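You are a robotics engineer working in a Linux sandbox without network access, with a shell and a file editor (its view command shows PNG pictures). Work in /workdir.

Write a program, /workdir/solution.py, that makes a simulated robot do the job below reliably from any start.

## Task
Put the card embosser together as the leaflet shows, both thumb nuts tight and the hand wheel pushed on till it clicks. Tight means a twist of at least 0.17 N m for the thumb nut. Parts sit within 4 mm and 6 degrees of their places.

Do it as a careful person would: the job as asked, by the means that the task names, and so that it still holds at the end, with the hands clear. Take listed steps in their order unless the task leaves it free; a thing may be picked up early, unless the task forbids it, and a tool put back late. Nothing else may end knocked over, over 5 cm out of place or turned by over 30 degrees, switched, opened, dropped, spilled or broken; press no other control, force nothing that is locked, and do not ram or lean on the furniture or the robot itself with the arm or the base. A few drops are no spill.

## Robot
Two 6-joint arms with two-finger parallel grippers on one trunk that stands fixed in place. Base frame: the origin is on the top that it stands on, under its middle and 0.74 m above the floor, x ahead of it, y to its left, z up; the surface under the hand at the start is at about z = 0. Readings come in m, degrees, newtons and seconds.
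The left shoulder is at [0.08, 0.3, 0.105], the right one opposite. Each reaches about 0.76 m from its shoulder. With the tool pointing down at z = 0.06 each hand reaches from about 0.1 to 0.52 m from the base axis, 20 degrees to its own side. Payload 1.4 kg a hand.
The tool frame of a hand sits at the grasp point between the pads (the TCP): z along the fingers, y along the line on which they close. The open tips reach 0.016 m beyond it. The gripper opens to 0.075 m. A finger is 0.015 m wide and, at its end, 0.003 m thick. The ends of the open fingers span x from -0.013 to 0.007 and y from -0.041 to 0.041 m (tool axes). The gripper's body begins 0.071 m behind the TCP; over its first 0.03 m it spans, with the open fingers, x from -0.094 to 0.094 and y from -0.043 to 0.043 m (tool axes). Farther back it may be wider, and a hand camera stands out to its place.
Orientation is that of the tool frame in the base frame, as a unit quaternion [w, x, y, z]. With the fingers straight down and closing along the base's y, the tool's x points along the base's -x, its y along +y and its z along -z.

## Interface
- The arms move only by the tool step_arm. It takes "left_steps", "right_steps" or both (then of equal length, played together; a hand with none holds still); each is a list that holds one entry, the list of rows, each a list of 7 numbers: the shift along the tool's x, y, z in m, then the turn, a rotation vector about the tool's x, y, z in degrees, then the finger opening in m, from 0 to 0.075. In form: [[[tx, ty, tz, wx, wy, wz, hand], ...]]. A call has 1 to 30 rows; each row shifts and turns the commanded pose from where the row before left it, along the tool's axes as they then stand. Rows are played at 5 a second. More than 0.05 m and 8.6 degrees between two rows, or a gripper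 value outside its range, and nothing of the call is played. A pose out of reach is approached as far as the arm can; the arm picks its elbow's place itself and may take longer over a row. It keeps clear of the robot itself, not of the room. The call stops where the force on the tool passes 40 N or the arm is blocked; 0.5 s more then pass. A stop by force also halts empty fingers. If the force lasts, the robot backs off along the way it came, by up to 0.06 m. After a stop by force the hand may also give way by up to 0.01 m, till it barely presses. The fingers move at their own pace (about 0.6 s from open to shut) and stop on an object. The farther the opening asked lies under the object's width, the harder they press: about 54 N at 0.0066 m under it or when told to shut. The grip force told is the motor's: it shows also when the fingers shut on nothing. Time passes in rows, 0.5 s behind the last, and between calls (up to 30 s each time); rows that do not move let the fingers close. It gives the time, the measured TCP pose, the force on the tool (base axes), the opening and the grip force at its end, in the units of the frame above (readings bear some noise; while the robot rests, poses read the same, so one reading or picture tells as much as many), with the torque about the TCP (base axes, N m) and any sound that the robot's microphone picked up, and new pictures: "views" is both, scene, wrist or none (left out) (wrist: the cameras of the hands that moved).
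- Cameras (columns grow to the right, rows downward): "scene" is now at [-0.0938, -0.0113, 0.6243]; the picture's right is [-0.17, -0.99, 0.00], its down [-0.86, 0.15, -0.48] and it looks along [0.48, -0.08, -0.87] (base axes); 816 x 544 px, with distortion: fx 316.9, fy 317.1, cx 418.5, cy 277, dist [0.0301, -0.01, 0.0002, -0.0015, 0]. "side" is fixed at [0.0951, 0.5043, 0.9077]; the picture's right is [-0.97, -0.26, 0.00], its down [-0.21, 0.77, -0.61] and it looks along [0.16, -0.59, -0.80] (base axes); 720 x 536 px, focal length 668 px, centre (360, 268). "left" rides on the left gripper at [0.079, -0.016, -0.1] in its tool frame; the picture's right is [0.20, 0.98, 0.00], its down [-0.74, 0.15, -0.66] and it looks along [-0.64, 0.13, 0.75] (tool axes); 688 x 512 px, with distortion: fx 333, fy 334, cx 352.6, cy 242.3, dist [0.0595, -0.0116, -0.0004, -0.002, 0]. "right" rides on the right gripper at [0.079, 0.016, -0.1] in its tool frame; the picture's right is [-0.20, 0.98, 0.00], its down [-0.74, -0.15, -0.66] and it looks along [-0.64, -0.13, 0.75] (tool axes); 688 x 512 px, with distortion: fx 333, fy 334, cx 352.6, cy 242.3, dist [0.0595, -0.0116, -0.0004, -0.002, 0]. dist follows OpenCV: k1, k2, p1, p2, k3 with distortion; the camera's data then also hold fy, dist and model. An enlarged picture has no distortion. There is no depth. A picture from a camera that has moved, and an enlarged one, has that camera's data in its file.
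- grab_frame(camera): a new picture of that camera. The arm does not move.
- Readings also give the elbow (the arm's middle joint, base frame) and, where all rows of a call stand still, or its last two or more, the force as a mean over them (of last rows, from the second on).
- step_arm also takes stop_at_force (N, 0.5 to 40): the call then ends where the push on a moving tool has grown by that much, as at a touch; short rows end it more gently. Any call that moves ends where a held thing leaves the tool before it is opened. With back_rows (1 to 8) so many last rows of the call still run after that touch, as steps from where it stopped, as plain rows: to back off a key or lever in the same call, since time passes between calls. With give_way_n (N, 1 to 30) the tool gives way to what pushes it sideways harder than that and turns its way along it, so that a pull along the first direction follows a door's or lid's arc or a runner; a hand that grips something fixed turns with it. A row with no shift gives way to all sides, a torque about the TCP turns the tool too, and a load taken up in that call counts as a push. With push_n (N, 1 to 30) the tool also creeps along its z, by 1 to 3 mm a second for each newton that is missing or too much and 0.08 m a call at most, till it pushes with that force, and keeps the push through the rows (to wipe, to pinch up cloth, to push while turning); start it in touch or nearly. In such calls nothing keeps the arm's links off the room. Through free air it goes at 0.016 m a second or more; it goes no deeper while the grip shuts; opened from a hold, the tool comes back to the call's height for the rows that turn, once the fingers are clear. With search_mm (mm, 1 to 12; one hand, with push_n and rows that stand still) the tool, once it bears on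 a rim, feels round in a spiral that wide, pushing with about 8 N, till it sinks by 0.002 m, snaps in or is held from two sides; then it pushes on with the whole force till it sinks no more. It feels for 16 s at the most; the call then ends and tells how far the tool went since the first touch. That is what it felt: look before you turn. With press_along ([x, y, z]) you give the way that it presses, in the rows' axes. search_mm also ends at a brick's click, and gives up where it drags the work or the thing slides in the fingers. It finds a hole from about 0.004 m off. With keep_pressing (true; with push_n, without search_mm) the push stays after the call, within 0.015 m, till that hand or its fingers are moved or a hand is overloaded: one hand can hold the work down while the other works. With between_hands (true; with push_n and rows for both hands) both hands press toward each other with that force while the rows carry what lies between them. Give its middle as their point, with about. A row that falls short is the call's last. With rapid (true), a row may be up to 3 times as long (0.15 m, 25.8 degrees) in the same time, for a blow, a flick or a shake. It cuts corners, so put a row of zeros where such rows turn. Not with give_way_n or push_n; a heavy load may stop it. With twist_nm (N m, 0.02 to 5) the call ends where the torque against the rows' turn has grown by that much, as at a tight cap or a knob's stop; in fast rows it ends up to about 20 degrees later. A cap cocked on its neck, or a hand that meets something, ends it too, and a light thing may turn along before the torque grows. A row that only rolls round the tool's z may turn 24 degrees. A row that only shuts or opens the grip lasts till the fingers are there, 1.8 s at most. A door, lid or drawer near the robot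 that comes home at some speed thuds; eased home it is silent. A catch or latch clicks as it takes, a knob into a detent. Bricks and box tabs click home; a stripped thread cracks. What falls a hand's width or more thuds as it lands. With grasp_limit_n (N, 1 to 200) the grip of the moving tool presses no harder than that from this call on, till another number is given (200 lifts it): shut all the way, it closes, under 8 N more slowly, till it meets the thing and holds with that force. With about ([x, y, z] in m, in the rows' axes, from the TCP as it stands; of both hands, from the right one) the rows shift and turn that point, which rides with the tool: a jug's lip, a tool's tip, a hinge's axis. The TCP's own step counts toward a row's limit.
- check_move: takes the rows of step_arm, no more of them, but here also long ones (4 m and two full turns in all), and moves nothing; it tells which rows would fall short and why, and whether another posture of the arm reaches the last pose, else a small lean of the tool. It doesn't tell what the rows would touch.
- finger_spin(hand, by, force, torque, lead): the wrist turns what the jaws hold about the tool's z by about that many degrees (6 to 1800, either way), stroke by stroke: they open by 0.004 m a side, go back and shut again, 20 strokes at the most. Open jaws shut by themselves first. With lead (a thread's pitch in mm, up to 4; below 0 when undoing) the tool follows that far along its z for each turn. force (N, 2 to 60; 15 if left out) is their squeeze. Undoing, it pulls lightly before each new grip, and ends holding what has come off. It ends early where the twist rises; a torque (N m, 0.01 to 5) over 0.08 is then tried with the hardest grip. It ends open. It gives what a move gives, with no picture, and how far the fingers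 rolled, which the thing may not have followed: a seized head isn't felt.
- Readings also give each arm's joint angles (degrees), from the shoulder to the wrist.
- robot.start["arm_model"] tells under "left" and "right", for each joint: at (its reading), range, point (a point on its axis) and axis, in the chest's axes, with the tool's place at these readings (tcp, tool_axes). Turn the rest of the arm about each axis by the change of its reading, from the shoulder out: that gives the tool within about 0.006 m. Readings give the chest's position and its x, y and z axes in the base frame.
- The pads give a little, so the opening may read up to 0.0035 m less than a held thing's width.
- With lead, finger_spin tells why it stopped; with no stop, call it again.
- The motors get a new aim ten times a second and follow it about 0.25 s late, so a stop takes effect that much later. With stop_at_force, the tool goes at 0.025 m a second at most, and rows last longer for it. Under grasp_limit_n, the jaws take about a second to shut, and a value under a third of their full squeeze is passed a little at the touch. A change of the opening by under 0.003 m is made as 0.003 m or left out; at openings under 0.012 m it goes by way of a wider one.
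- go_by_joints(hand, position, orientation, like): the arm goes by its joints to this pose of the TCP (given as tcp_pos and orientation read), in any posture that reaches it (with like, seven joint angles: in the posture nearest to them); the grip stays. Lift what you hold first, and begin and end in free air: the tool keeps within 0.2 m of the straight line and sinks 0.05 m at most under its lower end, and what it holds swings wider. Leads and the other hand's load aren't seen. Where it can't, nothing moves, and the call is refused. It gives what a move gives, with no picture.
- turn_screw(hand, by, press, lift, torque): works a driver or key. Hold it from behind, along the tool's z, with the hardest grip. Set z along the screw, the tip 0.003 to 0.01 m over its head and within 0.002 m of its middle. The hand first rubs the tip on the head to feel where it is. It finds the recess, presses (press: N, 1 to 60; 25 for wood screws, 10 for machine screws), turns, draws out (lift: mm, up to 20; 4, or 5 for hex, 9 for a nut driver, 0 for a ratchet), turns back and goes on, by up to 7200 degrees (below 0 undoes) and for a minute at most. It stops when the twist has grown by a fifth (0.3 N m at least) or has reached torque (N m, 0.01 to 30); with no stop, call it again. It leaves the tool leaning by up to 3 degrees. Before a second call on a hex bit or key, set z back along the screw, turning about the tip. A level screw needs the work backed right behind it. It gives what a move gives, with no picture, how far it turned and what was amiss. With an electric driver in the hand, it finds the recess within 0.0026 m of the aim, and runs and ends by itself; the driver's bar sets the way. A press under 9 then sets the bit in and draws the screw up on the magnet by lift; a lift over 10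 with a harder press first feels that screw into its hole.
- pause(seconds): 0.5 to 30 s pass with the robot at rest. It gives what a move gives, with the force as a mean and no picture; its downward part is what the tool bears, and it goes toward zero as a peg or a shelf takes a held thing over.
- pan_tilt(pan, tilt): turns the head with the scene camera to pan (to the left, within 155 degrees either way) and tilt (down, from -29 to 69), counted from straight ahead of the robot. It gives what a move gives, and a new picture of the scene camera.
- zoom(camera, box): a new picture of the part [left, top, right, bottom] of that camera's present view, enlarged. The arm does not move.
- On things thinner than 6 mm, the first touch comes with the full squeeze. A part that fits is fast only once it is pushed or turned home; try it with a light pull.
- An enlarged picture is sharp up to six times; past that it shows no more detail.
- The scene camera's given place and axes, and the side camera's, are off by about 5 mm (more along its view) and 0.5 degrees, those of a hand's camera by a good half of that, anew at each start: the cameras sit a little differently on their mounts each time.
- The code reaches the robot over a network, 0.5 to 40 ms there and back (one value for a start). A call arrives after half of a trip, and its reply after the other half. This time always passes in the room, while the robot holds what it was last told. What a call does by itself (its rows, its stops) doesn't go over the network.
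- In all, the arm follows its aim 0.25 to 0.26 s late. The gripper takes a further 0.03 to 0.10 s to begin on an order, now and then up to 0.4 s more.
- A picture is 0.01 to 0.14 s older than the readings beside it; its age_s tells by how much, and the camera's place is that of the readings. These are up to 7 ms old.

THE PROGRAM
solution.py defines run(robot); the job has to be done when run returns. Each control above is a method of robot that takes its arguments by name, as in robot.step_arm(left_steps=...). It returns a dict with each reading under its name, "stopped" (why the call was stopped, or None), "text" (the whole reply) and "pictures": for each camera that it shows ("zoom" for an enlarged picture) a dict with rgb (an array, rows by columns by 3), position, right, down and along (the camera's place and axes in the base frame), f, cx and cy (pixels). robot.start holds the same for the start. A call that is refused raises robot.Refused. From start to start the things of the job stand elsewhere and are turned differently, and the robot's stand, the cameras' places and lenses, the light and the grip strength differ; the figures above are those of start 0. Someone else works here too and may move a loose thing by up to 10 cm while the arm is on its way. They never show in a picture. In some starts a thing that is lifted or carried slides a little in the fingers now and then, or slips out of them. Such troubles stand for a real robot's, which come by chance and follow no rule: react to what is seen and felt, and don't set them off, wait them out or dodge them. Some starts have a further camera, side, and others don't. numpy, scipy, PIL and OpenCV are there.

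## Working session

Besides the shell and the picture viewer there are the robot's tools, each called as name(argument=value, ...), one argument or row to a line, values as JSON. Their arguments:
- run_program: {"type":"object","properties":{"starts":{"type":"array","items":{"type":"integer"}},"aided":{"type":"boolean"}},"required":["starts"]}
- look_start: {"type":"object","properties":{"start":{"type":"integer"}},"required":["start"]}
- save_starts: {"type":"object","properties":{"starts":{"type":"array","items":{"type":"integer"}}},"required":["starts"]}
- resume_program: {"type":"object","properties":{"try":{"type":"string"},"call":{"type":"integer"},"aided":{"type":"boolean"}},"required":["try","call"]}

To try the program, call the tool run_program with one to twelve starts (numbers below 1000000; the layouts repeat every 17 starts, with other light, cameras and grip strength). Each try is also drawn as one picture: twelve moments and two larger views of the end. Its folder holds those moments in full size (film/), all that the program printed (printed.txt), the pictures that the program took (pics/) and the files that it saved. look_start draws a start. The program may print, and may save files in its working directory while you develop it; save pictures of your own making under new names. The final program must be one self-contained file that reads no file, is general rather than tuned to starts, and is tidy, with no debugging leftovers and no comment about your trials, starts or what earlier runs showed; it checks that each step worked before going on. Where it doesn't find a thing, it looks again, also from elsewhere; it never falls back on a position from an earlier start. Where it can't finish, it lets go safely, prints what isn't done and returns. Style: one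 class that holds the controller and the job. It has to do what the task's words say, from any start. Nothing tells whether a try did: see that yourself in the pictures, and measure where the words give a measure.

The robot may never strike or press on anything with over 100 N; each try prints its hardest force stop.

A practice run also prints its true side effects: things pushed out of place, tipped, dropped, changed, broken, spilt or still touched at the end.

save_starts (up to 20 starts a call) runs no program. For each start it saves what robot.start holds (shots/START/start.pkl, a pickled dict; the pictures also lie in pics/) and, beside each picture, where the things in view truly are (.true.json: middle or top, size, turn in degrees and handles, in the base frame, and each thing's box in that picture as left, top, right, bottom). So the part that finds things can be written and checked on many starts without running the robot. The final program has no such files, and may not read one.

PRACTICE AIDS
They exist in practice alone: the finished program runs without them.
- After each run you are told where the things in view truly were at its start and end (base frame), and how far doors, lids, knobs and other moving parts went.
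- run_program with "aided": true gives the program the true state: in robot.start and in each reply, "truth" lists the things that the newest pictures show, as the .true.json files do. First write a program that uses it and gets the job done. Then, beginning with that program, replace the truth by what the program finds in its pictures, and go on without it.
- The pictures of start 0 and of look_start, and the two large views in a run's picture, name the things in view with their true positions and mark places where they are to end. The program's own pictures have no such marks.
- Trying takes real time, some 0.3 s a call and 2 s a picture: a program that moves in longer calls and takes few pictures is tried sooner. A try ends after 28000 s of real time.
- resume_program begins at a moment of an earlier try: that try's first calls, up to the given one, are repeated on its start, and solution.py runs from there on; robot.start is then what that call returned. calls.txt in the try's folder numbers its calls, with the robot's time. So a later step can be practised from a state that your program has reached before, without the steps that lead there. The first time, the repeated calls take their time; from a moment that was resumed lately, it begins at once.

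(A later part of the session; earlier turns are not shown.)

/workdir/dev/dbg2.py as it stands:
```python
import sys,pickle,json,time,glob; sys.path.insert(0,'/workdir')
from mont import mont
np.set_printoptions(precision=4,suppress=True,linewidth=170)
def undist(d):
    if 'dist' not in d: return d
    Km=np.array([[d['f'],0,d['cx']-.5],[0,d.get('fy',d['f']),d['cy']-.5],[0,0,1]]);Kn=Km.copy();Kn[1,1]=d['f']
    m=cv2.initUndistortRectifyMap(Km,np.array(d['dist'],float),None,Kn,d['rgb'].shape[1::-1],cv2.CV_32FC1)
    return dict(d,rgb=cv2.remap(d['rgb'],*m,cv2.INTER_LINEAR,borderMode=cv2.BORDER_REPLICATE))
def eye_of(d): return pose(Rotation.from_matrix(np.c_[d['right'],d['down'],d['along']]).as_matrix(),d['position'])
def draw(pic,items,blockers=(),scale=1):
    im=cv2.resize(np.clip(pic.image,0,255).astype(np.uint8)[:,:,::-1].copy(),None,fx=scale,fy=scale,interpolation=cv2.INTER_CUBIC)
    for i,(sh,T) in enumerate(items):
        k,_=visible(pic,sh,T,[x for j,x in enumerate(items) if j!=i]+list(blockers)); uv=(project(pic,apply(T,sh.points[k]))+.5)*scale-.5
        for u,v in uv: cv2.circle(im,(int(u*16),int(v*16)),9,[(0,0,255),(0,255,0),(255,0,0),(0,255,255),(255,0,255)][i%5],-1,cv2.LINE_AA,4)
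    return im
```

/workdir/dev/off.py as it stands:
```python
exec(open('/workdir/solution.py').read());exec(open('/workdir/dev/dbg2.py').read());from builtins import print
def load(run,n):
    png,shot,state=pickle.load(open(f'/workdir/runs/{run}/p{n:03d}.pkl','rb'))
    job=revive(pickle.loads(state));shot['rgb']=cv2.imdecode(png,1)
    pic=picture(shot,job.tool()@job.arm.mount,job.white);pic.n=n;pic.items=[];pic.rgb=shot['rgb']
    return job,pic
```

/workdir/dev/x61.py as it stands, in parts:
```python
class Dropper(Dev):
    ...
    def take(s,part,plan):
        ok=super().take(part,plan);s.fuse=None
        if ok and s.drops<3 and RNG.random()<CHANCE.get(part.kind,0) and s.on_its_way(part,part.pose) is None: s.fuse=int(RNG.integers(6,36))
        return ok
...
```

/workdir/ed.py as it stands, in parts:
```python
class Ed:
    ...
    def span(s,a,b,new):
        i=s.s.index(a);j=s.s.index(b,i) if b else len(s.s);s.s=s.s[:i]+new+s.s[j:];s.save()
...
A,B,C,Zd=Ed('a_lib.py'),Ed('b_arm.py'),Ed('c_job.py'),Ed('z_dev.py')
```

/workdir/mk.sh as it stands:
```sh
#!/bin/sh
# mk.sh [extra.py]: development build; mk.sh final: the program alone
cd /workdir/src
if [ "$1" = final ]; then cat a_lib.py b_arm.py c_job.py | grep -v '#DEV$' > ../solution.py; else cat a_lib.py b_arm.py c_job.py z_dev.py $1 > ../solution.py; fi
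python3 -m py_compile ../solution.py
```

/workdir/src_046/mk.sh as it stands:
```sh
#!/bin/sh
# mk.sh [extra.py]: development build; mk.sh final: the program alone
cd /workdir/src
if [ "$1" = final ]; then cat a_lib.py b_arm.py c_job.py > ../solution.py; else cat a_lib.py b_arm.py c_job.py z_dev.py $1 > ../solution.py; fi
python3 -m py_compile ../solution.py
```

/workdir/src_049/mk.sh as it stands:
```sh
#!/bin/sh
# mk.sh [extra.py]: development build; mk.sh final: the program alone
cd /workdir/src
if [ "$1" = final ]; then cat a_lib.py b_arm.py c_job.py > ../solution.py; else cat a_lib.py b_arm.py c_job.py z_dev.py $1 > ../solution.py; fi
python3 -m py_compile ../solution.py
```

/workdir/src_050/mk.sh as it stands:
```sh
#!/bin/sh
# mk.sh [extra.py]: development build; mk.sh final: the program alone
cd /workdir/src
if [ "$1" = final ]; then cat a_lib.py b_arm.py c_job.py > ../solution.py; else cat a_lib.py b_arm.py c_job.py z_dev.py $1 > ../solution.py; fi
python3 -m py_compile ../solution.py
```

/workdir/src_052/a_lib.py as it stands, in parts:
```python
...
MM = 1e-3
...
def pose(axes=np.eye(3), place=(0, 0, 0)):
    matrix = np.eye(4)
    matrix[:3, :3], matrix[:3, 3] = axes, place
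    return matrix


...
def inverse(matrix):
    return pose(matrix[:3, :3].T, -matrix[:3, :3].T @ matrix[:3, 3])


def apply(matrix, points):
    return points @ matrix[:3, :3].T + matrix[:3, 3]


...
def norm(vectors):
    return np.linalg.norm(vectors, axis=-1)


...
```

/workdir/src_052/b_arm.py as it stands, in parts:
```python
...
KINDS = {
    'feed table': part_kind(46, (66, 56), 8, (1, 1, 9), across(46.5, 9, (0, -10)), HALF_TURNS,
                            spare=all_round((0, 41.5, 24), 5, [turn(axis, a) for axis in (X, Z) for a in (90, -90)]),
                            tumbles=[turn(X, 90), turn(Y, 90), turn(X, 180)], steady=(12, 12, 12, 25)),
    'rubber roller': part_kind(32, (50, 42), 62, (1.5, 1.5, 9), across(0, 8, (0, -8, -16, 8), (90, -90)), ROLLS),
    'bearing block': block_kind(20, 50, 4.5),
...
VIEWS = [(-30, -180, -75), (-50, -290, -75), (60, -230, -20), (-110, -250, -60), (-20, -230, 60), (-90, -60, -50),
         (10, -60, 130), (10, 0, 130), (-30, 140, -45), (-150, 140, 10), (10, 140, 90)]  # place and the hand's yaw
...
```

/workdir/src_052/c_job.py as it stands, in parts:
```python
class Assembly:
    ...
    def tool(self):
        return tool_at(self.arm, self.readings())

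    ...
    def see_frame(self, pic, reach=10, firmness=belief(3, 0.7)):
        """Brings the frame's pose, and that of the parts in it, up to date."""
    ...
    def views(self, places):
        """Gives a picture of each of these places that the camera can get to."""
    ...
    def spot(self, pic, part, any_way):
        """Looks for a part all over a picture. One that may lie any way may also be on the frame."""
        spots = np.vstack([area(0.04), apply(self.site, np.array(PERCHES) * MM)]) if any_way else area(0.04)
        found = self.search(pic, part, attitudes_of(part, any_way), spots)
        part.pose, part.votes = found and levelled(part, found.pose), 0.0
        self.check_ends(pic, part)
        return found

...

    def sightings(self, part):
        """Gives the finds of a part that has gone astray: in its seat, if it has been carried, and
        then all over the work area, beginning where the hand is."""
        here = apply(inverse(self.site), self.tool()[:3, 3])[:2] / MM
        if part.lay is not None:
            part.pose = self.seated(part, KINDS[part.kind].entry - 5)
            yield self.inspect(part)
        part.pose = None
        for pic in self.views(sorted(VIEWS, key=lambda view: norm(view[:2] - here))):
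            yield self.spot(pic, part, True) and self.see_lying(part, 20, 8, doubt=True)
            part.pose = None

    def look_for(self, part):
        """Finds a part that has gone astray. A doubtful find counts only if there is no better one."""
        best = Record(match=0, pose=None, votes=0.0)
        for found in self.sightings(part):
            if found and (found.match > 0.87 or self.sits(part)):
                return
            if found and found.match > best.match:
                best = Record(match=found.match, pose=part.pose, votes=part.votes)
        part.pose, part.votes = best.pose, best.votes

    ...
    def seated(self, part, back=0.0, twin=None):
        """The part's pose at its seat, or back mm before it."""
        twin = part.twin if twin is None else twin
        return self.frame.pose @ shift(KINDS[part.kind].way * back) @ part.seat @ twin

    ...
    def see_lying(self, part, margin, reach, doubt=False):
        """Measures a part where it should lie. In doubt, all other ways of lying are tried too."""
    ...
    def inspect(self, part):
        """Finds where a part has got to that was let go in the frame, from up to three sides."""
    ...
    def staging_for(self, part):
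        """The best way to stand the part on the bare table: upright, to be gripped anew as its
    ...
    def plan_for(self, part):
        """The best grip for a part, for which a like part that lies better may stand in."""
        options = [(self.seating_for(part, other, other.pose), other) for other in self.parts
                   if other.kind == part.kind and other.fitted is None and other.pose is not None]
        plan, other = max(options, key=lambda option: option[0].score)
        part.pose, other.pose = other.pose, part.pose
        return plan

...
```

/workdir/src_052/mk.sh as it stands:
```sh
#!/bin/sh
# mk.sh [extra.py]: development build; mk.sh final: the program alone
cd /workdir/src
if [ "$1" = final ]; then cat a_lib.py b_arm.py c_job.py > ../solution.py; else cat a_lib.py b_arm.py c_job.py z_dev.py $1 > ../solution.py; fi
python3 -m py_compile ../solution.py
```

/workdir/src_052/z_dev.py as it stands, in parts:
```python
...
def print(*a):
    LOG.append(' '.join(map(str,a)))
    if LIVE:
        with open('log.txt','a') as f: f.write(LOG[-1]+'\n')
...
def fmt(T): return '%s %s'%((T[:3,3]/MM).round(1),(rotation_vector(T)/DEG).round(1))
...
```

View /workdir/v/a.png

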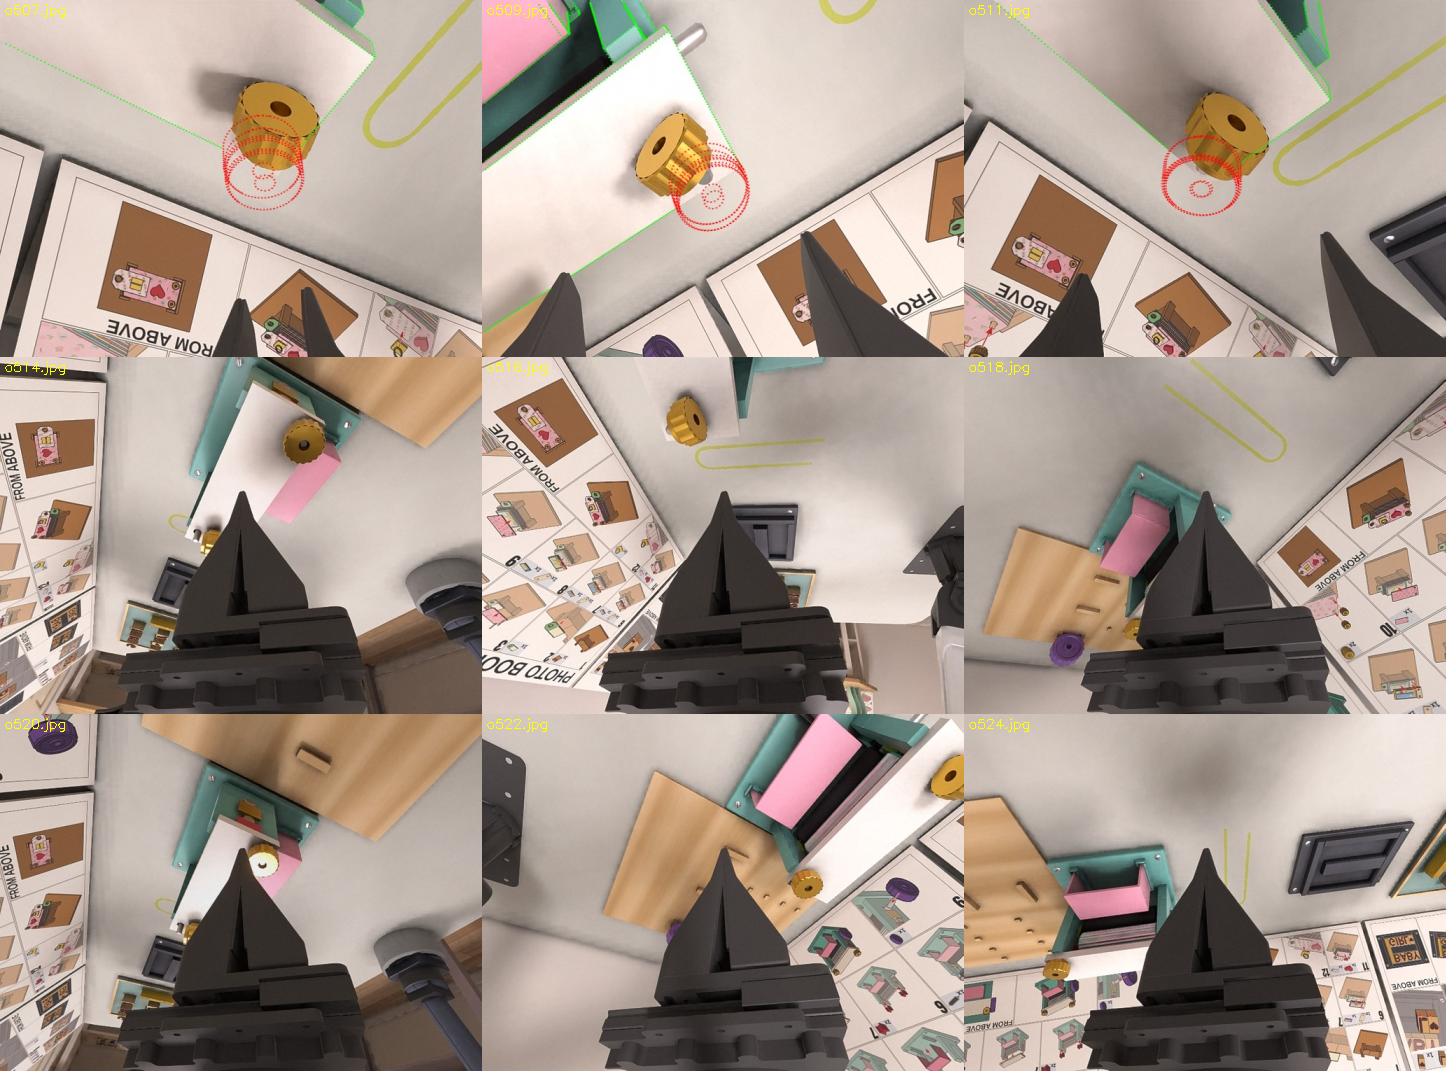

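```bash
cd /workdir/dev && cat > t86.py <<'EOF'
exec(open('off.py').read())
for run,ns,k in (('052_start154',(507,509,511),9),('051_start145',(118,120),3)):
  for n in ns:
    job,pic=load(run,n);p=job.parts[k];job.look=lambda *a:pic
    job.see_frame(pic)
    p.pose=job.seated(p,KINDS[p.kind].entry-5)
    f=job.see_lying(p,30,8,doubt=True)
    print(n,f and ('%.2f'%f.match,fmt(inverse(job.frame.pose@p.seat)@f.pose),'tilt %.1f'%np.degrees(np.arccos(f.pose[2,2]))))
    if f:
        t=time.time();pl=job.plan_for(p);st=job.staging_for(p) if pl.ease<1 else pl;print('   plan',pl.ease,st.ease,time.time()-t)
EOF
python3 t86.py
```

```text
   see 507 thumb nut NONE
   search 507 thumb nut 1.0s match 0.96 colour 1.00 share 1.00 [392.5  -6.1 125.9] [ 121.8   17.3 -115.6]
507 ('0.97', '[-7.7 -3.7 14. ] [-10.2 -93.7  34.9]', 'tilt 93.0')
   plan -99.0 2.8 2.617119312286377
   see 509 thumb nut NONE
   search 509 thumb nut 1.0s match 0.88 colour 1.00 share 1.00 [384.9 -10.2 110.7] [  18.   -24.1 -131.3]
509 ('0.87', '[-12.3  -7.2   3.7] [-19.7 -14.7  44.4]', 'tilt 23.8')
   plan 1.802350141906544 1.802350141906544 2.469754934310913
   see 511 thumb nut NONE
   search 511 thumb nut 1.0s match 0.96 colour 1.00 share 1.00 [390.4  -7.4 122.5] [ 121.2   18.2 -115.2]
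511 ('0.96', '[-7.4 -3.6 13.5] [-10.5 -94.   34.4]', 'tilt 92.7')
   plan -99.0 2.8 2.5660226345062256
   search 118 bearing block 1.2s match 0.86 colour 0.92 share 0.96 [389.3  -2.7  94.5] [-34.4   4.3 174.1]
118 ('0.86', '[-0.4 -0.9 42.2] [ -3.3 -22.   -2.7]', 'tilt 22.5')
   plan 3.0214964803164515 3.0214964803164515 0.1604783535003662
   search 120 bearing block 1.3s match 0.98 colour 0.80 share 0.93 [377.   -0.6 109.5] [ -0.5 134.5  -0.3]
120 ('0.99', '[ 4.2  0.4 45.3] [ -0.2 -45.3   0.1]', 'tilt 44.9')
   plan -15.766609396115893 2.2162717590388397 0.5163426399230957
```

```bash
cd /workdir && cat > /tmp/e.py <<'EOF'
from ed import *
C.span("    def sightings(self","    def look_for(self",'''    def sightings(self, part):
        """Gives the finds of a part that has gone astray: in or on its seat, if it has been carried,
        and then all over the work area, beginning where the hand is."""
        here = apply(inverse(self.site), self.tool()[:3, 3])[:2] / MM
        if part.lay is not None:
            part.pose = mouth = self.seated(part, KINDS[part.kind].entry - 5)
            yield self.inspect(part)
            part.pose = mouth
            found = self.see_lying(part, 30, 8, doubt=True)
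            yield found if found and found.match > 0.75 else None
        part.pose = None
        for pic in self.views(sorted(VIEWS, key=lambda view: norm(view[:2] - here))):
            yield self.spot(pic, part, True) and self.see_lying(part, 20, 8, doubt=True)
            part.pose = None

''')
EOF
python3 /tmp/e.py && sed -i 's/RNG.integers(6,36)/RNG.integers(3,20)/' dev/x61.py && ./mk.sh /workdir/dev/x61.py
```

```text
(no output)
```

run_program(
  starts=[166,167,168,169,170,171,172,173,174,175,176,177],
)

```text
start 166: the program ran to its end; ended at 1895 s after 696 calls; force stops 0; side effects: none; picture: runs/053_start166/film.png
truly, at the start (base frame, m): rubber roller middle [0.371, -0.221, 0.022], turned -179.0 degrees; fluted roller middle [0.434, -0.23, 0.022], turned -179.0 degrees; bearing block middle [0.246, -0.239, 0.016], turned -89.0 degrees; pressure block middle [0.199, -0.24, 0.015], turned -89.0 degrees; bearing block middle [0.247, -0.284, 0.016], turned -89.0 degrees; pressure block middle [0.2, -0.285, 0.015], turned -89.0 degrees; bridge plate middle [0.304, -0.187, 0.018], turned -89.0 degrees; feed table middle [0.213, -0.158, 0.03], turned -89.0 degrees; thumb nut middle [0.249, -0.33, 0.013], turned -89.0 degrees; thumb nut middle [0.199, -0.331, 0.013], turned -89.0 degrees; hand wheel middle [0.305, -0.315, 0.032], turned 1.0 degrees; parts board middle [0.322, -0.226, 0.007], turned -89.0 degrees; leaflet middle [0.584, -0.22, 0.133], turned -90.0 degrees; tie ribbon middle [0.314, 0.155, 0.001]; leaflet middle [0.584, 0.21, 0.133], turned -90.0 degrees; leaflet middle [0.584, 0.64, 0.133], turned -90.0 degrees
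truly, at the end (base frame, m): rubber roller middle [0.33, -0.006, 0.046], turned -180.0 degrees; fluted roller middle [0.33, -0.016, 0.078], turned 180.0 degrees; bearing block middle [0.33, -0.075, 0.062], turned -90.0 degrees; pressure block middle [0.33, -0.075, 0.093], turned -90.0 degrees; bearing block middle [0.33, 0.045, 0.062], turned -90.0 degrees; pressure block middle [0.33, 0.045, 0.093], turned -90.0 degrees; bridge plate middle [0.331, -0.015, 0.106], turned -90.0 degrees; feed table middle [0.276, -0.015, 0.038], turned -90.0 degrees; thumb nut middle [0.313, -0.075, 0.117], turned -139.0 degrees; thumb nut middle [0.347, 0.045, 0.117], turned -21.0 degrees; hand wheel middle [0.33, 0.066, 0.046], turned -180.0 degrees; tie ribbon middle [0.314, 0.155, 0.001]; leaflet middle [0.584, 0.21, 0.133], turned -90.0 degrees; parts board middle [0.321, -0.226, 0.007], turned -89.0 degrees; leaflet middle [0.584, 0.64, 0.133], turned -90.0 degrees; leaflet middle [0.584, -0.22, 0.133], turned -90.0 degrees
== call 696 t 1895 real 1384 end unfitted []

start 167: the program ran to its end; ended at 2156 s after 806 calls; force stops 0; side effects: none; picture: runs/053_start167/film.png
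truly, at the start (base frame, m): rubber roller middle [0.37, -0.283, 0.022], turned -179.0 degrees; fluted roller middle [0.433, -0.291, 0.022], turned -179.0 degrees; bearing block middle [0.245, -0.303, 0.016], turned -89.0 degrees; pressure block middle [0.198, -0.304, 0.015], turned -89.0 degrees; bearing block middle [0.246, -0.348, 0.016], turned -89.0 degrees; pressure block middle [0.199, -0.349, 0.015], turned -89.0 degrees; bridge plate middle [0.302, -0.249, 0.018], turned -89.0 degrees; feed table middle [0.211, -0.222, 0.03], turned -89.0 degrees; thumb nut middle [0.249, -0.394, 0.013], turned -89.0 degrees; thumb nut middle [0.199, -0.395, 0.013], turned -89.0 degrees; hand wheel middle [0.305, -0.377, 0.032], turned 1.0 degrees; parts board middle [0.321, -0.289, 0.007], turned -89.0 degrees; leaflet middle [0.584, -0.22, 0.133], turned -90.0 degrees; tie ribbon middle [0.314, 0.155, 0.001]; leaflet middle [0.584, 0.21, 0.133], turned -90.0 degrees; leaflet middle [0.584, 0.64, 0.133], turned -90.0 degrees
truly, at the end (base frame, m): rubber roller middle [0.33, -0.006, 0.046], turned 0.0 degrees; fluted roller middle [0.33, -0.014, 0.078], turned 180.0 degrees; bearing block middle [0.33, 0.045, 0.062], turned 90.0 degrees; pressure block middle [0.33, 0.045, 0.093], turned 90.0 degrees; bearing block middle [0.33, -0.075, 0.062], turned -90.0 degrees; pressure block middle [0.33, -0.075, 0.093], turned -90.0 degrees; bridge plate middle [0.329, -0.015, 0.106], turned -90.0 degrees; feed table middle [0.277, -0.015, 0.038], turned -90.0 degrees; thumb nut middle [0.313, -0.075, 0.117], turned 173.0 degrees; thumb nut middle [0.347, 0.045, 0.117], turned -139.0 degrees; hand wheel middle [0.33, 0.066, 0.046], turned -180.0 degrees; tie ribbon middle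 [0.314, 0.155, 0.001]; leaflet middle [0.584, 0.21, 0.133], turned -90.0 degrees; leaflet middle [0.584, 0.64, 0.133], turned -90.0 degrees; parts board middle [0.321, -0.289, 0.007], turned -89.0 degrees; leaflet middle [0.584, -0.22, 0.133], turned -90.0 degrees
== call 806 t 2156 real 1685 end unfitted []

start 168: the program ran to its end; ended at 1904 s after 708 calls; force stops 0; side effects: none; picture: runs/053_start168/film.png
truly, at the start (base frame, m): rubber roller middle [0.406, -0.321, 0.022], turned 179.0 degrees; fluted roller middle [0.468, -0.331, 0.022], turned 179.0 degrees; bearing block middle [0.28, -0.336, 0.016], turned -91.0 degrees; pressure block middle [0.233, -0.335, 0.015], turned -91.0 degrees; bearing block middle [0.28, -0.381, 0.016], turned -91.0 degrees; pressure block middle [0.233, -0.38, 0.015], turned -91.0 degrees; bridge plate middle [0.339, -0.285, 0.018], turned -91.0 degrees; feed table middle [0.249, -0.254, 0.03], turned -91.0 degrees; thumb nut middle [0.281, -0.427, 0.013], turned -91.0 degrees; thumb nut middle [0.231, -0.426, 0.013], turned -91.0 degrees; hand wheel middle [0.337, -0.413, 0.032], turned -1.0 degrees; parts board middle [0.356, -0.325, 0.007], turned -91.0 degrees; tie ribbon middle [0.364, 0.105, 0.001]; leaflet middle [0.634, -0.27, 0.133], turned -90.0 degrees; leaflet middle [0.634, 0.16, 0.133], turned -90.0 degrees; leaflet middle [0.634, 0.59, 0.133], turned -90.0 degrees
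truly, at the end (base frame, m): rubber roller middle [0.38, -0.056, 0.046], turned 0.0 degrees; fluted roller middle [0.38, -0.067, 0.078], turned -180.0 degrees; bearing block middle [0.38, -0.125, 0.062], turned -90.0 degrees; pressure block middle [0.38, -0.005, 0.093], turned -90.0 degrees; bearing block middle [0.38, -0.005, 0.062], turned -90.0 degrees; pressure block middle [0.38, -0.125, 0.093], turned -90.0 degrees; bridge plate middle [0.38, -0.065, 0.106], turned -90.0 degrees; feed table middle [0.326, -0.065, 0.038], turned -90.0 degrees; thumb nut middle [0.397, -0.005, 0.117], turned 159.0 degrees; thumb nut middle [0.363, -0.125, 0.117], turned 147.0 degrees; hand wheel middle [0.38, 0.016, 0.046], turned 180.0 degrees; tie ribbon middle [0.364, 0.105, 0.001]; leaflet middle [0.634, 0.59, 0.133], turned -90.0 degrees; parts board middle [0.356, -0.325, 0.007], turned -91.0 degrees; leaflet middle [0.634, 0.16, 0.133], turned -90.0 degrees; leaflet middle [0.634, -0.27, 0.133], turned -90.0 degrees
== call 708 t 1904 real 1352 end unfitted []

start 169: the program ran to its end; ended at 2392 s after 932 calls; force stops 0; side effects: none; picture: runs/053_start169/film.png
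truly, at the start (base frame, m): rubber roller middle [0.413, -0.316, 0.022], turned -179.0 degrees; fluted roller middle [0.476, -0.325, 0.022], turned -179.0 degrees; bearing block middle [0.288, -0.335, 0.016], turned -89.0 degrees; pressure block middle [0.241, -0.336, 0.015], turned -89.0 degrees; bearing block middle [0.289, -0.38, 0.016], turned -89.0 degrees; pressure block middle [0.242, -0.381, 0.015], turned -89.0 degrees; bridge plate middle [0.345, -0.282, 0.018], turned -89.0 degrees; feed table middle [0.255, -0.254, 0.03], turned -89.0 degrees; thumb nut middle [0.291, -0.426, 0.013], turned -89.0 degrees; thumb nut middle [0.241, -0.427, 0.013], turned -89.0 degrees; hand wheel middle [0.347, -0.41, 0.032], turned 1.0 degrees; parts board middle [0.364, -0.322, 0.007], turned -89.0 degrees; tie ribbon middle [0.364, 0.105, 0.001]; leaflet middle [0.634, -0.27, 0.133], turned -90.0 degrees; leaflet middle [0.634, 0.16, 0.133], turned -90.0 degrees; leaflet middle [0.634, 0.59, 0.133], turned -90.0 degrees
truly, at the end (base frame, m): rubber roller middle [0.38, -0.056, 0.046], turned 0.0 degrees; fluted roller middle [0.38, -0.067, 0.078], turned -180.0 degrees; bearing block middle [0.38, -0.005, 0.062], turned -91.0 degrees; pressure block middle [0.38, -0.005, 0.093], turned -90.0 degrees; bearing block middle [0.38, -0.125, 0.062], turned -90.0 degrees; pressure block middle [0.38, -0.125, 0.093], turned -90.0 degrees; bridge plate middle [0.379, -0.064, 0.106], turned -90.0 degrees; feed table middle [0.326, -0.065, 0.038], turned -90.0 degrees; thumb nut middle [0.397, -0.005, 0.117], turned 162.0 degrees; thumb nut middle [0.363, -0.125, 0.117], turned 150.0 degrees; hand wheel middle [0.126, 0.227, 0.026], turned -77.0 degrees; tie ribbon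 middle [0.364, 0.105, 0.001]; parts board middle [0.364, -0.322, 0.007], turned -89.0 degrees; leaflet middle [0.634, 0.59, 0.133], turned -90.0 degrees; leaflet middle [0.634, 0.16, 0.133], turned -90.0 degrees; leaflet middle [0.634, -0.27, 0.133], turned -90.0 degrees
== call 932 t 2392 real 1724 end unfitted ['hand wheel']

start 170: the program ran to its end; ended at 1866 s after 710 calls; force stops 0; side effects: none; picture: runs/053_start170/film.png
truly, at the start (base frame, m): rubber roller middle [0.409, -0.305, 0.022], turned 172.0 degrees; fluted roller middle [0.47, -0.324, 0.022], turned 172.0 degrees; bearing block middle [0.282, -0.304, 0.016], turned -98.0 degrees; pressure block middle [0.236, -0.297, 0.015], turned -98.0 degrees; bearing block middle [0.276, -0.348, 0.016], turned -98.0 degrees; pressure block middle [0.229, -0.341, 0.015], turned -98.0 degrees; bridge plate middle [0.347, -0.261, 0.018], turned -98.0 degrees; feed table middle [0.263, -0.218, 0.03], turned -98.0 degrees; thumb nut middle [0.271, -0.394, 0.013], turned -98.0 degrees; thumb nut middle [0.222, -0.387, 0.013], turned -98.0 degrees; hand wheel middle [0.329, -0.387, 0.032], turned -8.0 degrees; parts board middle [0.359, -0.303, 0.007], turned -98.0 degrees; tie ribbon middle [0.364, 0.105, 0.001]; leaflet middle [0.634, -0.27, 0.133], turned -90.0 degrees; leaflet middle [0.634, 0.16, 0.133], turned -90.0 degrees; leaflet middle [0.634, 0.59, 0.133], turned -90.0 degrees
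truly, at the end (base frame, m): rubber roller middle [0.38, -0.056, 0.046], turned 0.0 degrees; fluted roller middle [0.38, -0.067, 0.078], turned -180.0 degrees; bearing block middle [0.38, -0.125, 0.062], turned -90.0 degrees; bearing block middle [0.38, -0.005, 0.062], turned -90.0 degrees; pressure block middle [0.38, -0.005, 0.093], turned -90.0 degrees; bridge plate middle [0.381, -0.066, 0.106], turned -90.0 degrees; feed table middle [0.326, -0.065, 0.038], turned -90.0 degrees; thumb nut middle [0.397, -0.005, 0.117], turned -136.0 degrees; thumb nut middle [0.363, -0.125, 0.117], turned -134.0 degrees; hand wheel middle [0.38, 0.016, 0.046], turned -180.0 degrees; tie ribbon middle [0.364, 0.105, 0.001]; parts board middle [0.359, -0.303, 0.007], turned -98.0 degrees; leaflet middle [0.634, 0.59, 0.133], turned -90.0 degrees; leaflet middle [0.634, 0.16, 0.133], turned -90.0 degrees; leaflet middle [0.634, -0.27, 0.133], turned -90.0 degrees
== call 710 t 1866 real 1337 end unfitted []

start 171: the program ran to its end; ended at 2247 s after 815 calls; force stops 0; side effects: none; picture: runs/053_start171/film.png
truly, at the start (base frame, m): rubber roller middle [0.406, -0.261, 0.022], turned -179.0 degrees; fluted roller middle [0.469, -0.27, 0.022], turned -179.0 degrees; bearing block middle [0.281, -0.28, 0.016], turned -89.0 degrees; pressure block middle [0.234, -0.281, 0.015], turned -89.0 degrees; bearing block middle [0.281, -0.325, 0.016], turned -89.0 degrees; pressure block middle [0.234, -0.326, 0.015], turned -89.0 degrees; bridge plate middle [0.338, -0.227, 0.018], turned -89.0 degrees; feed table middle [0.247, -0.199, 0.03], turned -89.0 degrees; thumb nut middle [0.284, -0.371, 0.013], turned -89.0 degrees; thumb nut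 middle [0.234, -0.372, 0.013], turned -89.0 degrees; hand wheel middle [0.34, -0.355, 0.032], turned 1.0 degrees; parts board middle [0.356, -0.267, 0.007], turned -89.0 degrees; tie ribbon middle [0.364, 0.105, 0.001]; leaflet middle [0.634, -0.27, 0.133], turned -90.0 degrees; leaflet middle [0.634, 0.16, 0.133], turned -90.0 degrees; leaflet middle [0.634, 0.59, 0.133], turned -90.0 degrees
truly, at the end (base frame, m): rubber roller middle [0.38, -0.056, 0.046], turned -180.0 degrees; fluted roller middle [0.38, -0.067, 0.078], turned -180.0 degrees; bearing block middle [0.38, -0.125, 0.062], turned -90.0 degrees; pressure block middle [0.38, -0.005, 0.093], turned -90.0 degrees; bearing block middle [0.38, -0.005, 0.062], turned -90.0 degrees; pressure block middle [0.38, -0.125, 0.093], turned 90.0 degrees; bridge plate middle [0.38, -0.064, 0.106], turned -90.0 degrees; feed table middle [0.326, -0.065, 0.038], turned -90.0 degrees; thumb nut middle [0.397, -0.005, 0.117], turned -72.0 degrees; thumb nut middle [0.363, -0.125, 0.117], turned -123.0 degrees; hand wheel middle [0.38, 0.016, 0.046], turned 180.0 degrees; tie ribbon middle [0.364, 0.105, 0.001]; parts board middle [0.356, -0.266, 0.007], turned -89.0 degrees; leaflet middle [0.634, 0.59, 0.133], turned -90.0 degrees; leaflet middle [0.634, 0.16, 0.133], turned -90.0 degrees; leaflet middle [0.634, -0.27, 0.133], turned -90.0 degrees
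== call 815 t 2247 real 1784 end unfitted []

start 172: the program ran to its end; ended at 1980 s after 716 calls; force stops 0; side effects: none; picture: runs/053_start172/film.png
truly, at the start (base frame, m): rubber roller middle [0.351, -0.272, 0.022], turned -173.0 degrees; fluted roller middle [0.415, -0.273, 0.022], turned -173.0 degrees; bearing block middle [0.229, -0.305, 0.016], turned -83.0 degrees; pressure block middle [0.182, -0.311, 0.015], turned -83.0 degrees; bearing block middle [0.235, -0.349, 0.016], turned -83.0 degrees; pressure block middle [0.188, -0.355, 0.015], turned -83.0 degrees; bridge plate middle [0.28, -0.246, 0.018], turned -83.0 degrees; feed table middle [0.187, -0.228, 0.03], turned -83.0 degrees; thumb nut middle [0.243, -0.395, 0.013], turned -83.0 degrees; thumb nut middle [0.193, -0.401, 0.013], turned -83.0 degrees; hand wheel middle [0.296, -0.373, 0.032], turned 7.0 degrees; parts board middle [0.303, -0.283, 0.007], turned -83.0 degrees; leaflet middle [0.584, -0.22, 0.133], turned -90.0 degrees; tie ribbon middle [0.314, 0.155, 0.001]; leaflet middle [0.584, 0.21, 0.133], turned -90.0 degrees; leaflet middle [0.584, 0.64, 0.133], turned -90.0 degrees
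truly, at the end (base frame, m): rubber roller middle [0.33, -0.006, 0.046], turned 0.0 degrees; fluted roller middle [0.33, -0.017, 0.078], turned 180.0 degrees; bearing block middle [0.33, 0.045, 0.062], turned 90.0 degrees; pressure block middle [0.33, 0.045, 0.093], turned 90.0 degrees; bearing block middle [0.33, -0.075, 0.062], turned -90.0 degrees; pressure block middle [0.33, -0.075, 0.093], turned 90.0 degrees; bridge plate middle [0.33, -0.014, 0.106], turned -90.0 degrees; feed table middle [0.276, -0.015, 0.038], turned -90.0 degrees; thumb nut middle [0.313, -0.075, 0.117], turned 167.0 degrees; thumb nut middle [0.347, 0.045, 0.117], turned -73.0 degrees; hand wheel middle [0.33, 0.066, 0.046], turned 180.0 degrees; tie ribbon middle [0.314, 0.155, 0.001]; leaflet middle [0.584, 0.21, 0.133], turned -90.0 degrees; leaflet middle [0.584, 0.64, 0.133], turned -90.0 degrees; parts board middle [0.301, -0.284, 0.007], turned -83.0 degrees; leaflet middle [0.584, -0.22, 0.133], turned -90.0 degrees
== call 716 t 1980 real 1541 end unfitted []

start 173: the program ran to its end; ended at 1612 s after 528 calls; force stops 0; side effects: none; picture: runs/053_start173/film.png
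truly, at the start (base frame, m): rubber roller middle [0.395, -0.267, 0.022], turned -170.0 degrees; fluted roller middle [0.459, -0.266, 0.022], turned -170.0 degrees; bearing block middle [0.275, -0.305, 0.016], turned -80.0 degrees; pressure block middle [0.228, -0.313, 0.015], turned -80.0 degrees; bearing block middle [0.282, -0.349, 0.016], turned -80.0 degrees; pressure block middle [0.236, -0.357, 0.015], turned -80.0 degrees; bridge plate middle [0.323, -0.244, 0.018], turned -80.0 degrees; feed table middle [0.229, -0.229, 0.03], turned -80.0 degrees; thumb nut middle [0.292, -0.394, 0.013], turned -80.0 degrees; thumb nut middle [0.243, -0.403, 0.013], turned -80.0 degrees; hand wheel middle [0.345, -0.37, 0.032], turned 10.0 degrees; parts board middle [0.348, -0.28, 0.007], turned -80.0 degrees; tie ribbon middle [0.364, 0.105, 0.001]; leaflet middle [0.634, -0.27, 0.133], turned -90.0 degrees; leaflet middle [0.634, 0.16, 0.133], turned -90.0 degrees; leaflet middle [0.634, 0.59, 0.133], turned -90.0 degrees
truly, at the end (base frame, m): rubber roller middle [0.38, -0.056, 0.046], turned 0.0 degrees; fluted roller middle [0.459, -0.266, 0.022], turned -170.0 degrees; bearing block middle [0.329, -0.235, 0.032], turned -97.0 degrees; pressure block middle [0.228, -0.313, 0.015], turned -80.0 degrees; bearing block middle [0.38, -0.125, 0.062], turned -90.0 degrees; pressure block middle [0.236, -0.357, 0.015], turned -80.0 degrees; bridge plate middle [0.323, -0.244, 0.018], turned -80.0 degrees; feed table middle [0.326, -0.066, 0.038], turned -90.0 degrees; thumb nut middle [0.292, -0.394, 0.013], turned -80.0 degrees; thumb nut middle [0.243, -0.403, 0.013], turned -80.0 degrees; hand wheel middle [0.345, -0.37, 0.032], turned 10.0 degrees; tie ribbon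 middle [0.364, 0.105, 0.001]; parts board middle [0.348, -0.28, 0.007], turned -80.0 degrees; leaflet middle [0.634, 0.59, 0.133], turned -90.0 degrees; leaflet middle [0.634, 0.16, 0.133], turned -90.0 degrees; leaflet middle [0.634, -0.27, 0.133], turned -90.0 degrees
== call 528 t 1612 real 1964 end unfitted ['bearing block', 'fluted roller']

start 174: the program ran to its end; ended at 1879 s after 692 calls; force stops 0; side effects: none; picture: runs/053_start174/film.png
truly, at the start (base frame, m): rubber roller middle [0.392, -0.296, 0.022], turned -168.0 degrees; fluted roller middle [0.455, -0.293, 0.022], turned -168.0 degrees; bearing block middle [0.273, -0.339, 0.016], turned -78.0 degrees; pressure block middle [0.227, -0.348, 0.015], turned -78.0 degrees; bearing block middle [0.282, -0.383, 0.016], turned -78.0 degrees; pressure block middle [0.236, -0.392, 0.015], turned -78.0 degrees; bridge plate middle [0.319, -0.276, 0.018], turned -78.0 degrees; feed table middle [0.224, -0.265, 0.03], turned -78.0 degrees; thumb nut middle [0.293, -0.427, 0.013], turned -78.0 degrees; thumb nut middle [0.244, -0.438, 0.013], turned -78.0 degrees; hand wheel middle [0.345, -0.401, 0.032], turned 12.0 degrees; parts board middle [0.344, -0.311, 0.007], turned -78.0 degrees; tie ribbon middle [0.364, 0.105, 0.001]; leaflet middle [0.634, -0.27, 0.133], turned -90.0 degrees; leaflet middle [0.634, 0.16, 0.133], turned -90.0 degrees; leaflet middle [0.634, 0.59, 0.133], turned -90.0 degrees
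truly, at the end (base frame, m): rubber roller middle [0.38, -0.056, 0.046], turned -180.0 degrees; fluted roller middle [0.38, -0.063, 0.078], turned 180.0 degrees; bearing block middle [0.38, -0.125, 0.062], turned -90.0 degrees; pressure block middle [0.38, -0.005, 0.093], turned -90.0 degrees; bearing block middle [0.38, -0.005, 0.062], turned -90.0 degrees; pressure block middle [0.38, -0.125, 0.093], turned -90.0 degrees; bridge plate middle [0.38, -0.065, 0.106], turned -91.0 degrees; feed table middle [0.326, -0.066, 0.038], turned -90.0 degrees; thumb nut middle [0.363, -0.125, 0.117], turned 23.0 degrees; thumb nut middle [0.397, -0.005, 0.117], turned -10.0 degrees; hand wheel middle [0.38, 0.016, 0.046], turned -180.0 degrees; tie ribbon middle [0.364, 0.105, 0.001]; parts board middle [0.343, -0.313, 0.007], turned -78.0 degrees; leaflet middle [0.634, 0.59, 0.133], turned -90.0 degrees; leaflet middle [0.634, 0.16, 0.133], turned -90.0 degrees; leaflet middle [0.634, -0.27, 0.133], turned -90.0 degrees
== call 692 t 1879 real 1332 end unfitted []

start 175: the program ran to its end; ended at 2102 s after 785 calls; force stops 0; side effects: none; picture: runs/053_start175/film.png
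truly, at the start (base frame, m): rubber roller middle [0.361, -0.277, 0.022], turned 178.0 degrees; fluted roller middle [0.424, -0.288, 0.022], turned 178.0 degrees; bearing block middle [0.236, -0.29, 0.016], turned -92.0 degrees; pressure block middle [0.189, -0.288, 0.015], turned -92.0 degrees; bearing block middle [0.234, -0.335, 0.016], turned -92.0 degrees; pressure block middle [0.188, -0.333, 0.015], turned -92.0 degrees; bridge plate middle [0.295, -0.24, 0.018], turned -92.0 degrees; feed table middle [0.206, -0.207, 0.03], turned -92.0 degrees; thumb nut middle [0.235, -0.381, 0.013], turned -92.0 degrees; thumb nut middle [0.185, -0.379, 0.013], turned -92.0 degrees; hand wheel middle [0.292, -0.368, 0.032], turned -2.0 degrees; parts board middle [0.312, -0.28, 0.007], turned -92.0 degrees; leaflet middle [0.584, -0.22, 0.133], turned -90.0 degrees; tie ribbon middle [0.314, 0.155, 0.001]; leaflet middle [0.584, 0.21, 0.133], turned -90.0 degrees; leaflet middle [0.584, 0.64, 0.133], turned -90.0 degrees
truly, at the end (base frame, m): rubber roller middle [0.33, -0.006, 0.046], turned 0.0 degrees; fluted roller middle [0.33, -0.017, 0.078], turned -180.0 degrees; bearing block middle [0.33, 0.045, 0.062], turned -90.0 degrees; pressure block middle [0.33, -0.075, 0.093], turned 90.0 degrees; bearing block middle [0.33, -0.075, 0.062], turned -90.0 degrees; pressure block middle [0.33, 0.045, 0.093], turned -90.0 degrees; bridge plate middle [0.33, -0.014, 0.106], turned -90.0 degrees; feed table middle [0.276, -0.015, 0.038], turned -90.0 degrees; thumb nut middle [0.347, 0.045, 0.117], turned 117.0 degrees; thumb nut middle [0.313, -0.075, 0.117], turned 156.0 degrees; hand wheel middle [0.33, 0.066, 0.046], turned -180.0 degrees; tie ribbon middle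 [0.314, 0.155, 0.001]; leaflet middle [0.584, 0.21, 0.133], turned -90.0 degrees; leaflet middle [0.584, 0.64, 0.133], turned -90.0 degrees; parts board middle [0.312, -0.28, 0.007], turned -92.0 degrees; leaflet middle [0.584, -0.22, 0.133], turned -90.0 degrees
== call 785 t 2102 real 1592 end unfitted []

start 176: the program ran to its end; ended at 1895 s after 706 calls; force stops 0; side effects: none; picture: runs/053_start176/film.png
truly, at the start (base frame, m): rubber roller middle [0.409, -0.317, 0.022], turned 175.0 degrees; fluted roller middle [0.471, -0.332, 0.022], turned 175.0 degrees; bearing block middle [0.283, -0.322, 0.016], turned -95.0 degrees; pressure block middle [0.236, -0.318, 0.015], turned -95.0 degrees; bearing block middle [0.279, -0.367, 0.016], turned -95.0 degrees; pressure block middle [0.232, -0.363, 0.015], turned -95.0 degrees; bridge plate middle [0.346, -0.276, 0.018], turned -95.0 degrees; feed table middle [0.259, -0.237, 0.03], turned -95.0 degrees; thumb nut middle [0.277, -0.413, 0.013], turned -95.0 degrees; thumb nut middle [0.227, -0.408, 0.013], turned -95.0 degrees; hand wheel middle [0.334, -0.403, 0.032], turned -5.0 degrees; parts board middle [0.36, -0.317, 0.007], turned -95.0 degrees; tie ribbon middle [0.364, 0.105, 0.001]; leaflet middle [0.634, -0.27, 0.133], turned -90.0 degrees; leaflet middle [0.634, 0.16, 0.133], turned -90.0 degrees; leaflet middle [0.634, 0.59, 0.133], turned -90.0 degrees
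truly, at the end (base frame, m): rubber roller middle [0.38, -0.056, 0.046], turned 0.0 degrees; fluted roller middle [0.38, -0.067, 0.078], turned -180.0 degrees; bearing block middle [0.38, -0.125, 0.062], turned -90.0 degrees; pressure block middle [0.38, -0.005, 0.093], turned -90.0 degrees; bearing block middle [0.38, -0.005, 0.062], turned -90.0 degrees; pressure block middle [0.38, -0.125, 0.093], turned -90.0 degrees; bridge plate middle [0.38, -0.065, 0.106], turned -90.0 degrees; feed table middle [0.326, -0.066, 0.038], turned -90.0 degrees; thumb nut middle [0.397, -0.005, 0.117], turned -94.0 degrees; thumb nut middle [0.363, -0.125, 0.117], turned -129.0 degrees; hand wheel middle [0.38, 0.016, 0.046], turned -180.0 degrees; tie ribbon middle [0.364, 0.105, 0.001]; parts board middle [0.36, -0.317, 0.007], turned -95.0 degrees; leaflet middle [0.634, 0.59, 0.133], turned -90.0 degrees; leaflet middle [0.634, -0.27, 0.133], turned -90.0 degrees; leaflet middle [0.634, 0.16, 0.133], turned -90.0 degrees
== call 706 t 1895 real 1330 end unfitted []

start 177: the program ran to its end; ended at 1783 s after 668 calls; force stops 0; side effects: none; picture: runs/053_start177/film.png
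truly, at the start (base frame, m): rubber roller middle [0.406, -0.272, 0.022], turned -170.0 degrees; fluted roller middle [0.469, -0.271, 0.022], turned -170.0 degrees; bearing block middle [0.285, -0.31, 0.016], turned -80.0 degrees; pressure block middle [0.239, -0.318, 0.015], turned -80.0 degrees; bearing block middle [0.293, -0.355, 0.016], turned -80.0 degrees; pressure block middle [0.247, -0.363, 0.015], turned -80.0 degrees; bridge plate middle [0.333, -0.249, 0.018], turned -80.0 degrees; feed table middle [0.24, -0.235, 0.03], turned -80.0 degrees; thumb nut middle [0.303, -0.4, 0.013], turned -80.0 degrees; thumb nut middle [0.253, -0.408, 0.013], turned -80.0 degrees; hand wheel middle [0.355, -0.375, 0.032], turned 10.0 degrees; parts board middle [0.358, -0.285, 0.007], turned -80.0 degrees; tie ribbon middle [0.364, 0.105, 0.001]; leaflet middle [0.634, -0.27, 0.133], turned -90.0 degrees; leaflet middle [0.634, 0.16, 0.133], turned -90.0 degrees; leaflet middle [0.634, 0.59, 0.133], turned -90.0 degrees
truly, at the end (base frame, m): rubber roller middle [0.38, -0.056, 0.046], turned -180.0 degrees; fluted roller middle [0.38, -0.067, 0.078], turned 180.0 degrees; bearing block middle [0.38, -0.125, 0.062], turned -90.0 degrees; pressure block middle [0.38, -0.005, 0.093], turned -90.0 degrees; bearing block middle [0.38, -0.005, 0.062], turned -90.0 degrees; pressure block middle [0.38, -0.125, 0.093], turned -90.0 degrees; bridge plate middle [0.38, -0.064, 0.106], turned -90.0 degrees; feed table middle [0.326, -0.065, 0.038], turned -90.0 degrees; thumb nut middle [0.363, -0.125, 0.117], turned -116.0 degrees; thumb nut middle [0.397, -0.005, 0.117], turned -152.0 degrees; hand wheel middle [0.38, 0.016, 0.046], turned 0.0 degrees; tie ribbon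 middle [0.364, 0.105, 0.001]; parts board middle [0.358, -0.286, 0.007], turned -80.0 degrees; leaflet middle [0.634, 0.59, 0.133], turned -90.0 degrees; leaflet middle [0.634, 0.16, 0.133], turned -90.0 degrees; leaflet middle [0.634, -0.27, 0.133], turned -90.0 degrees
== call 668 t 1783 real 1257 end unfitted []
```

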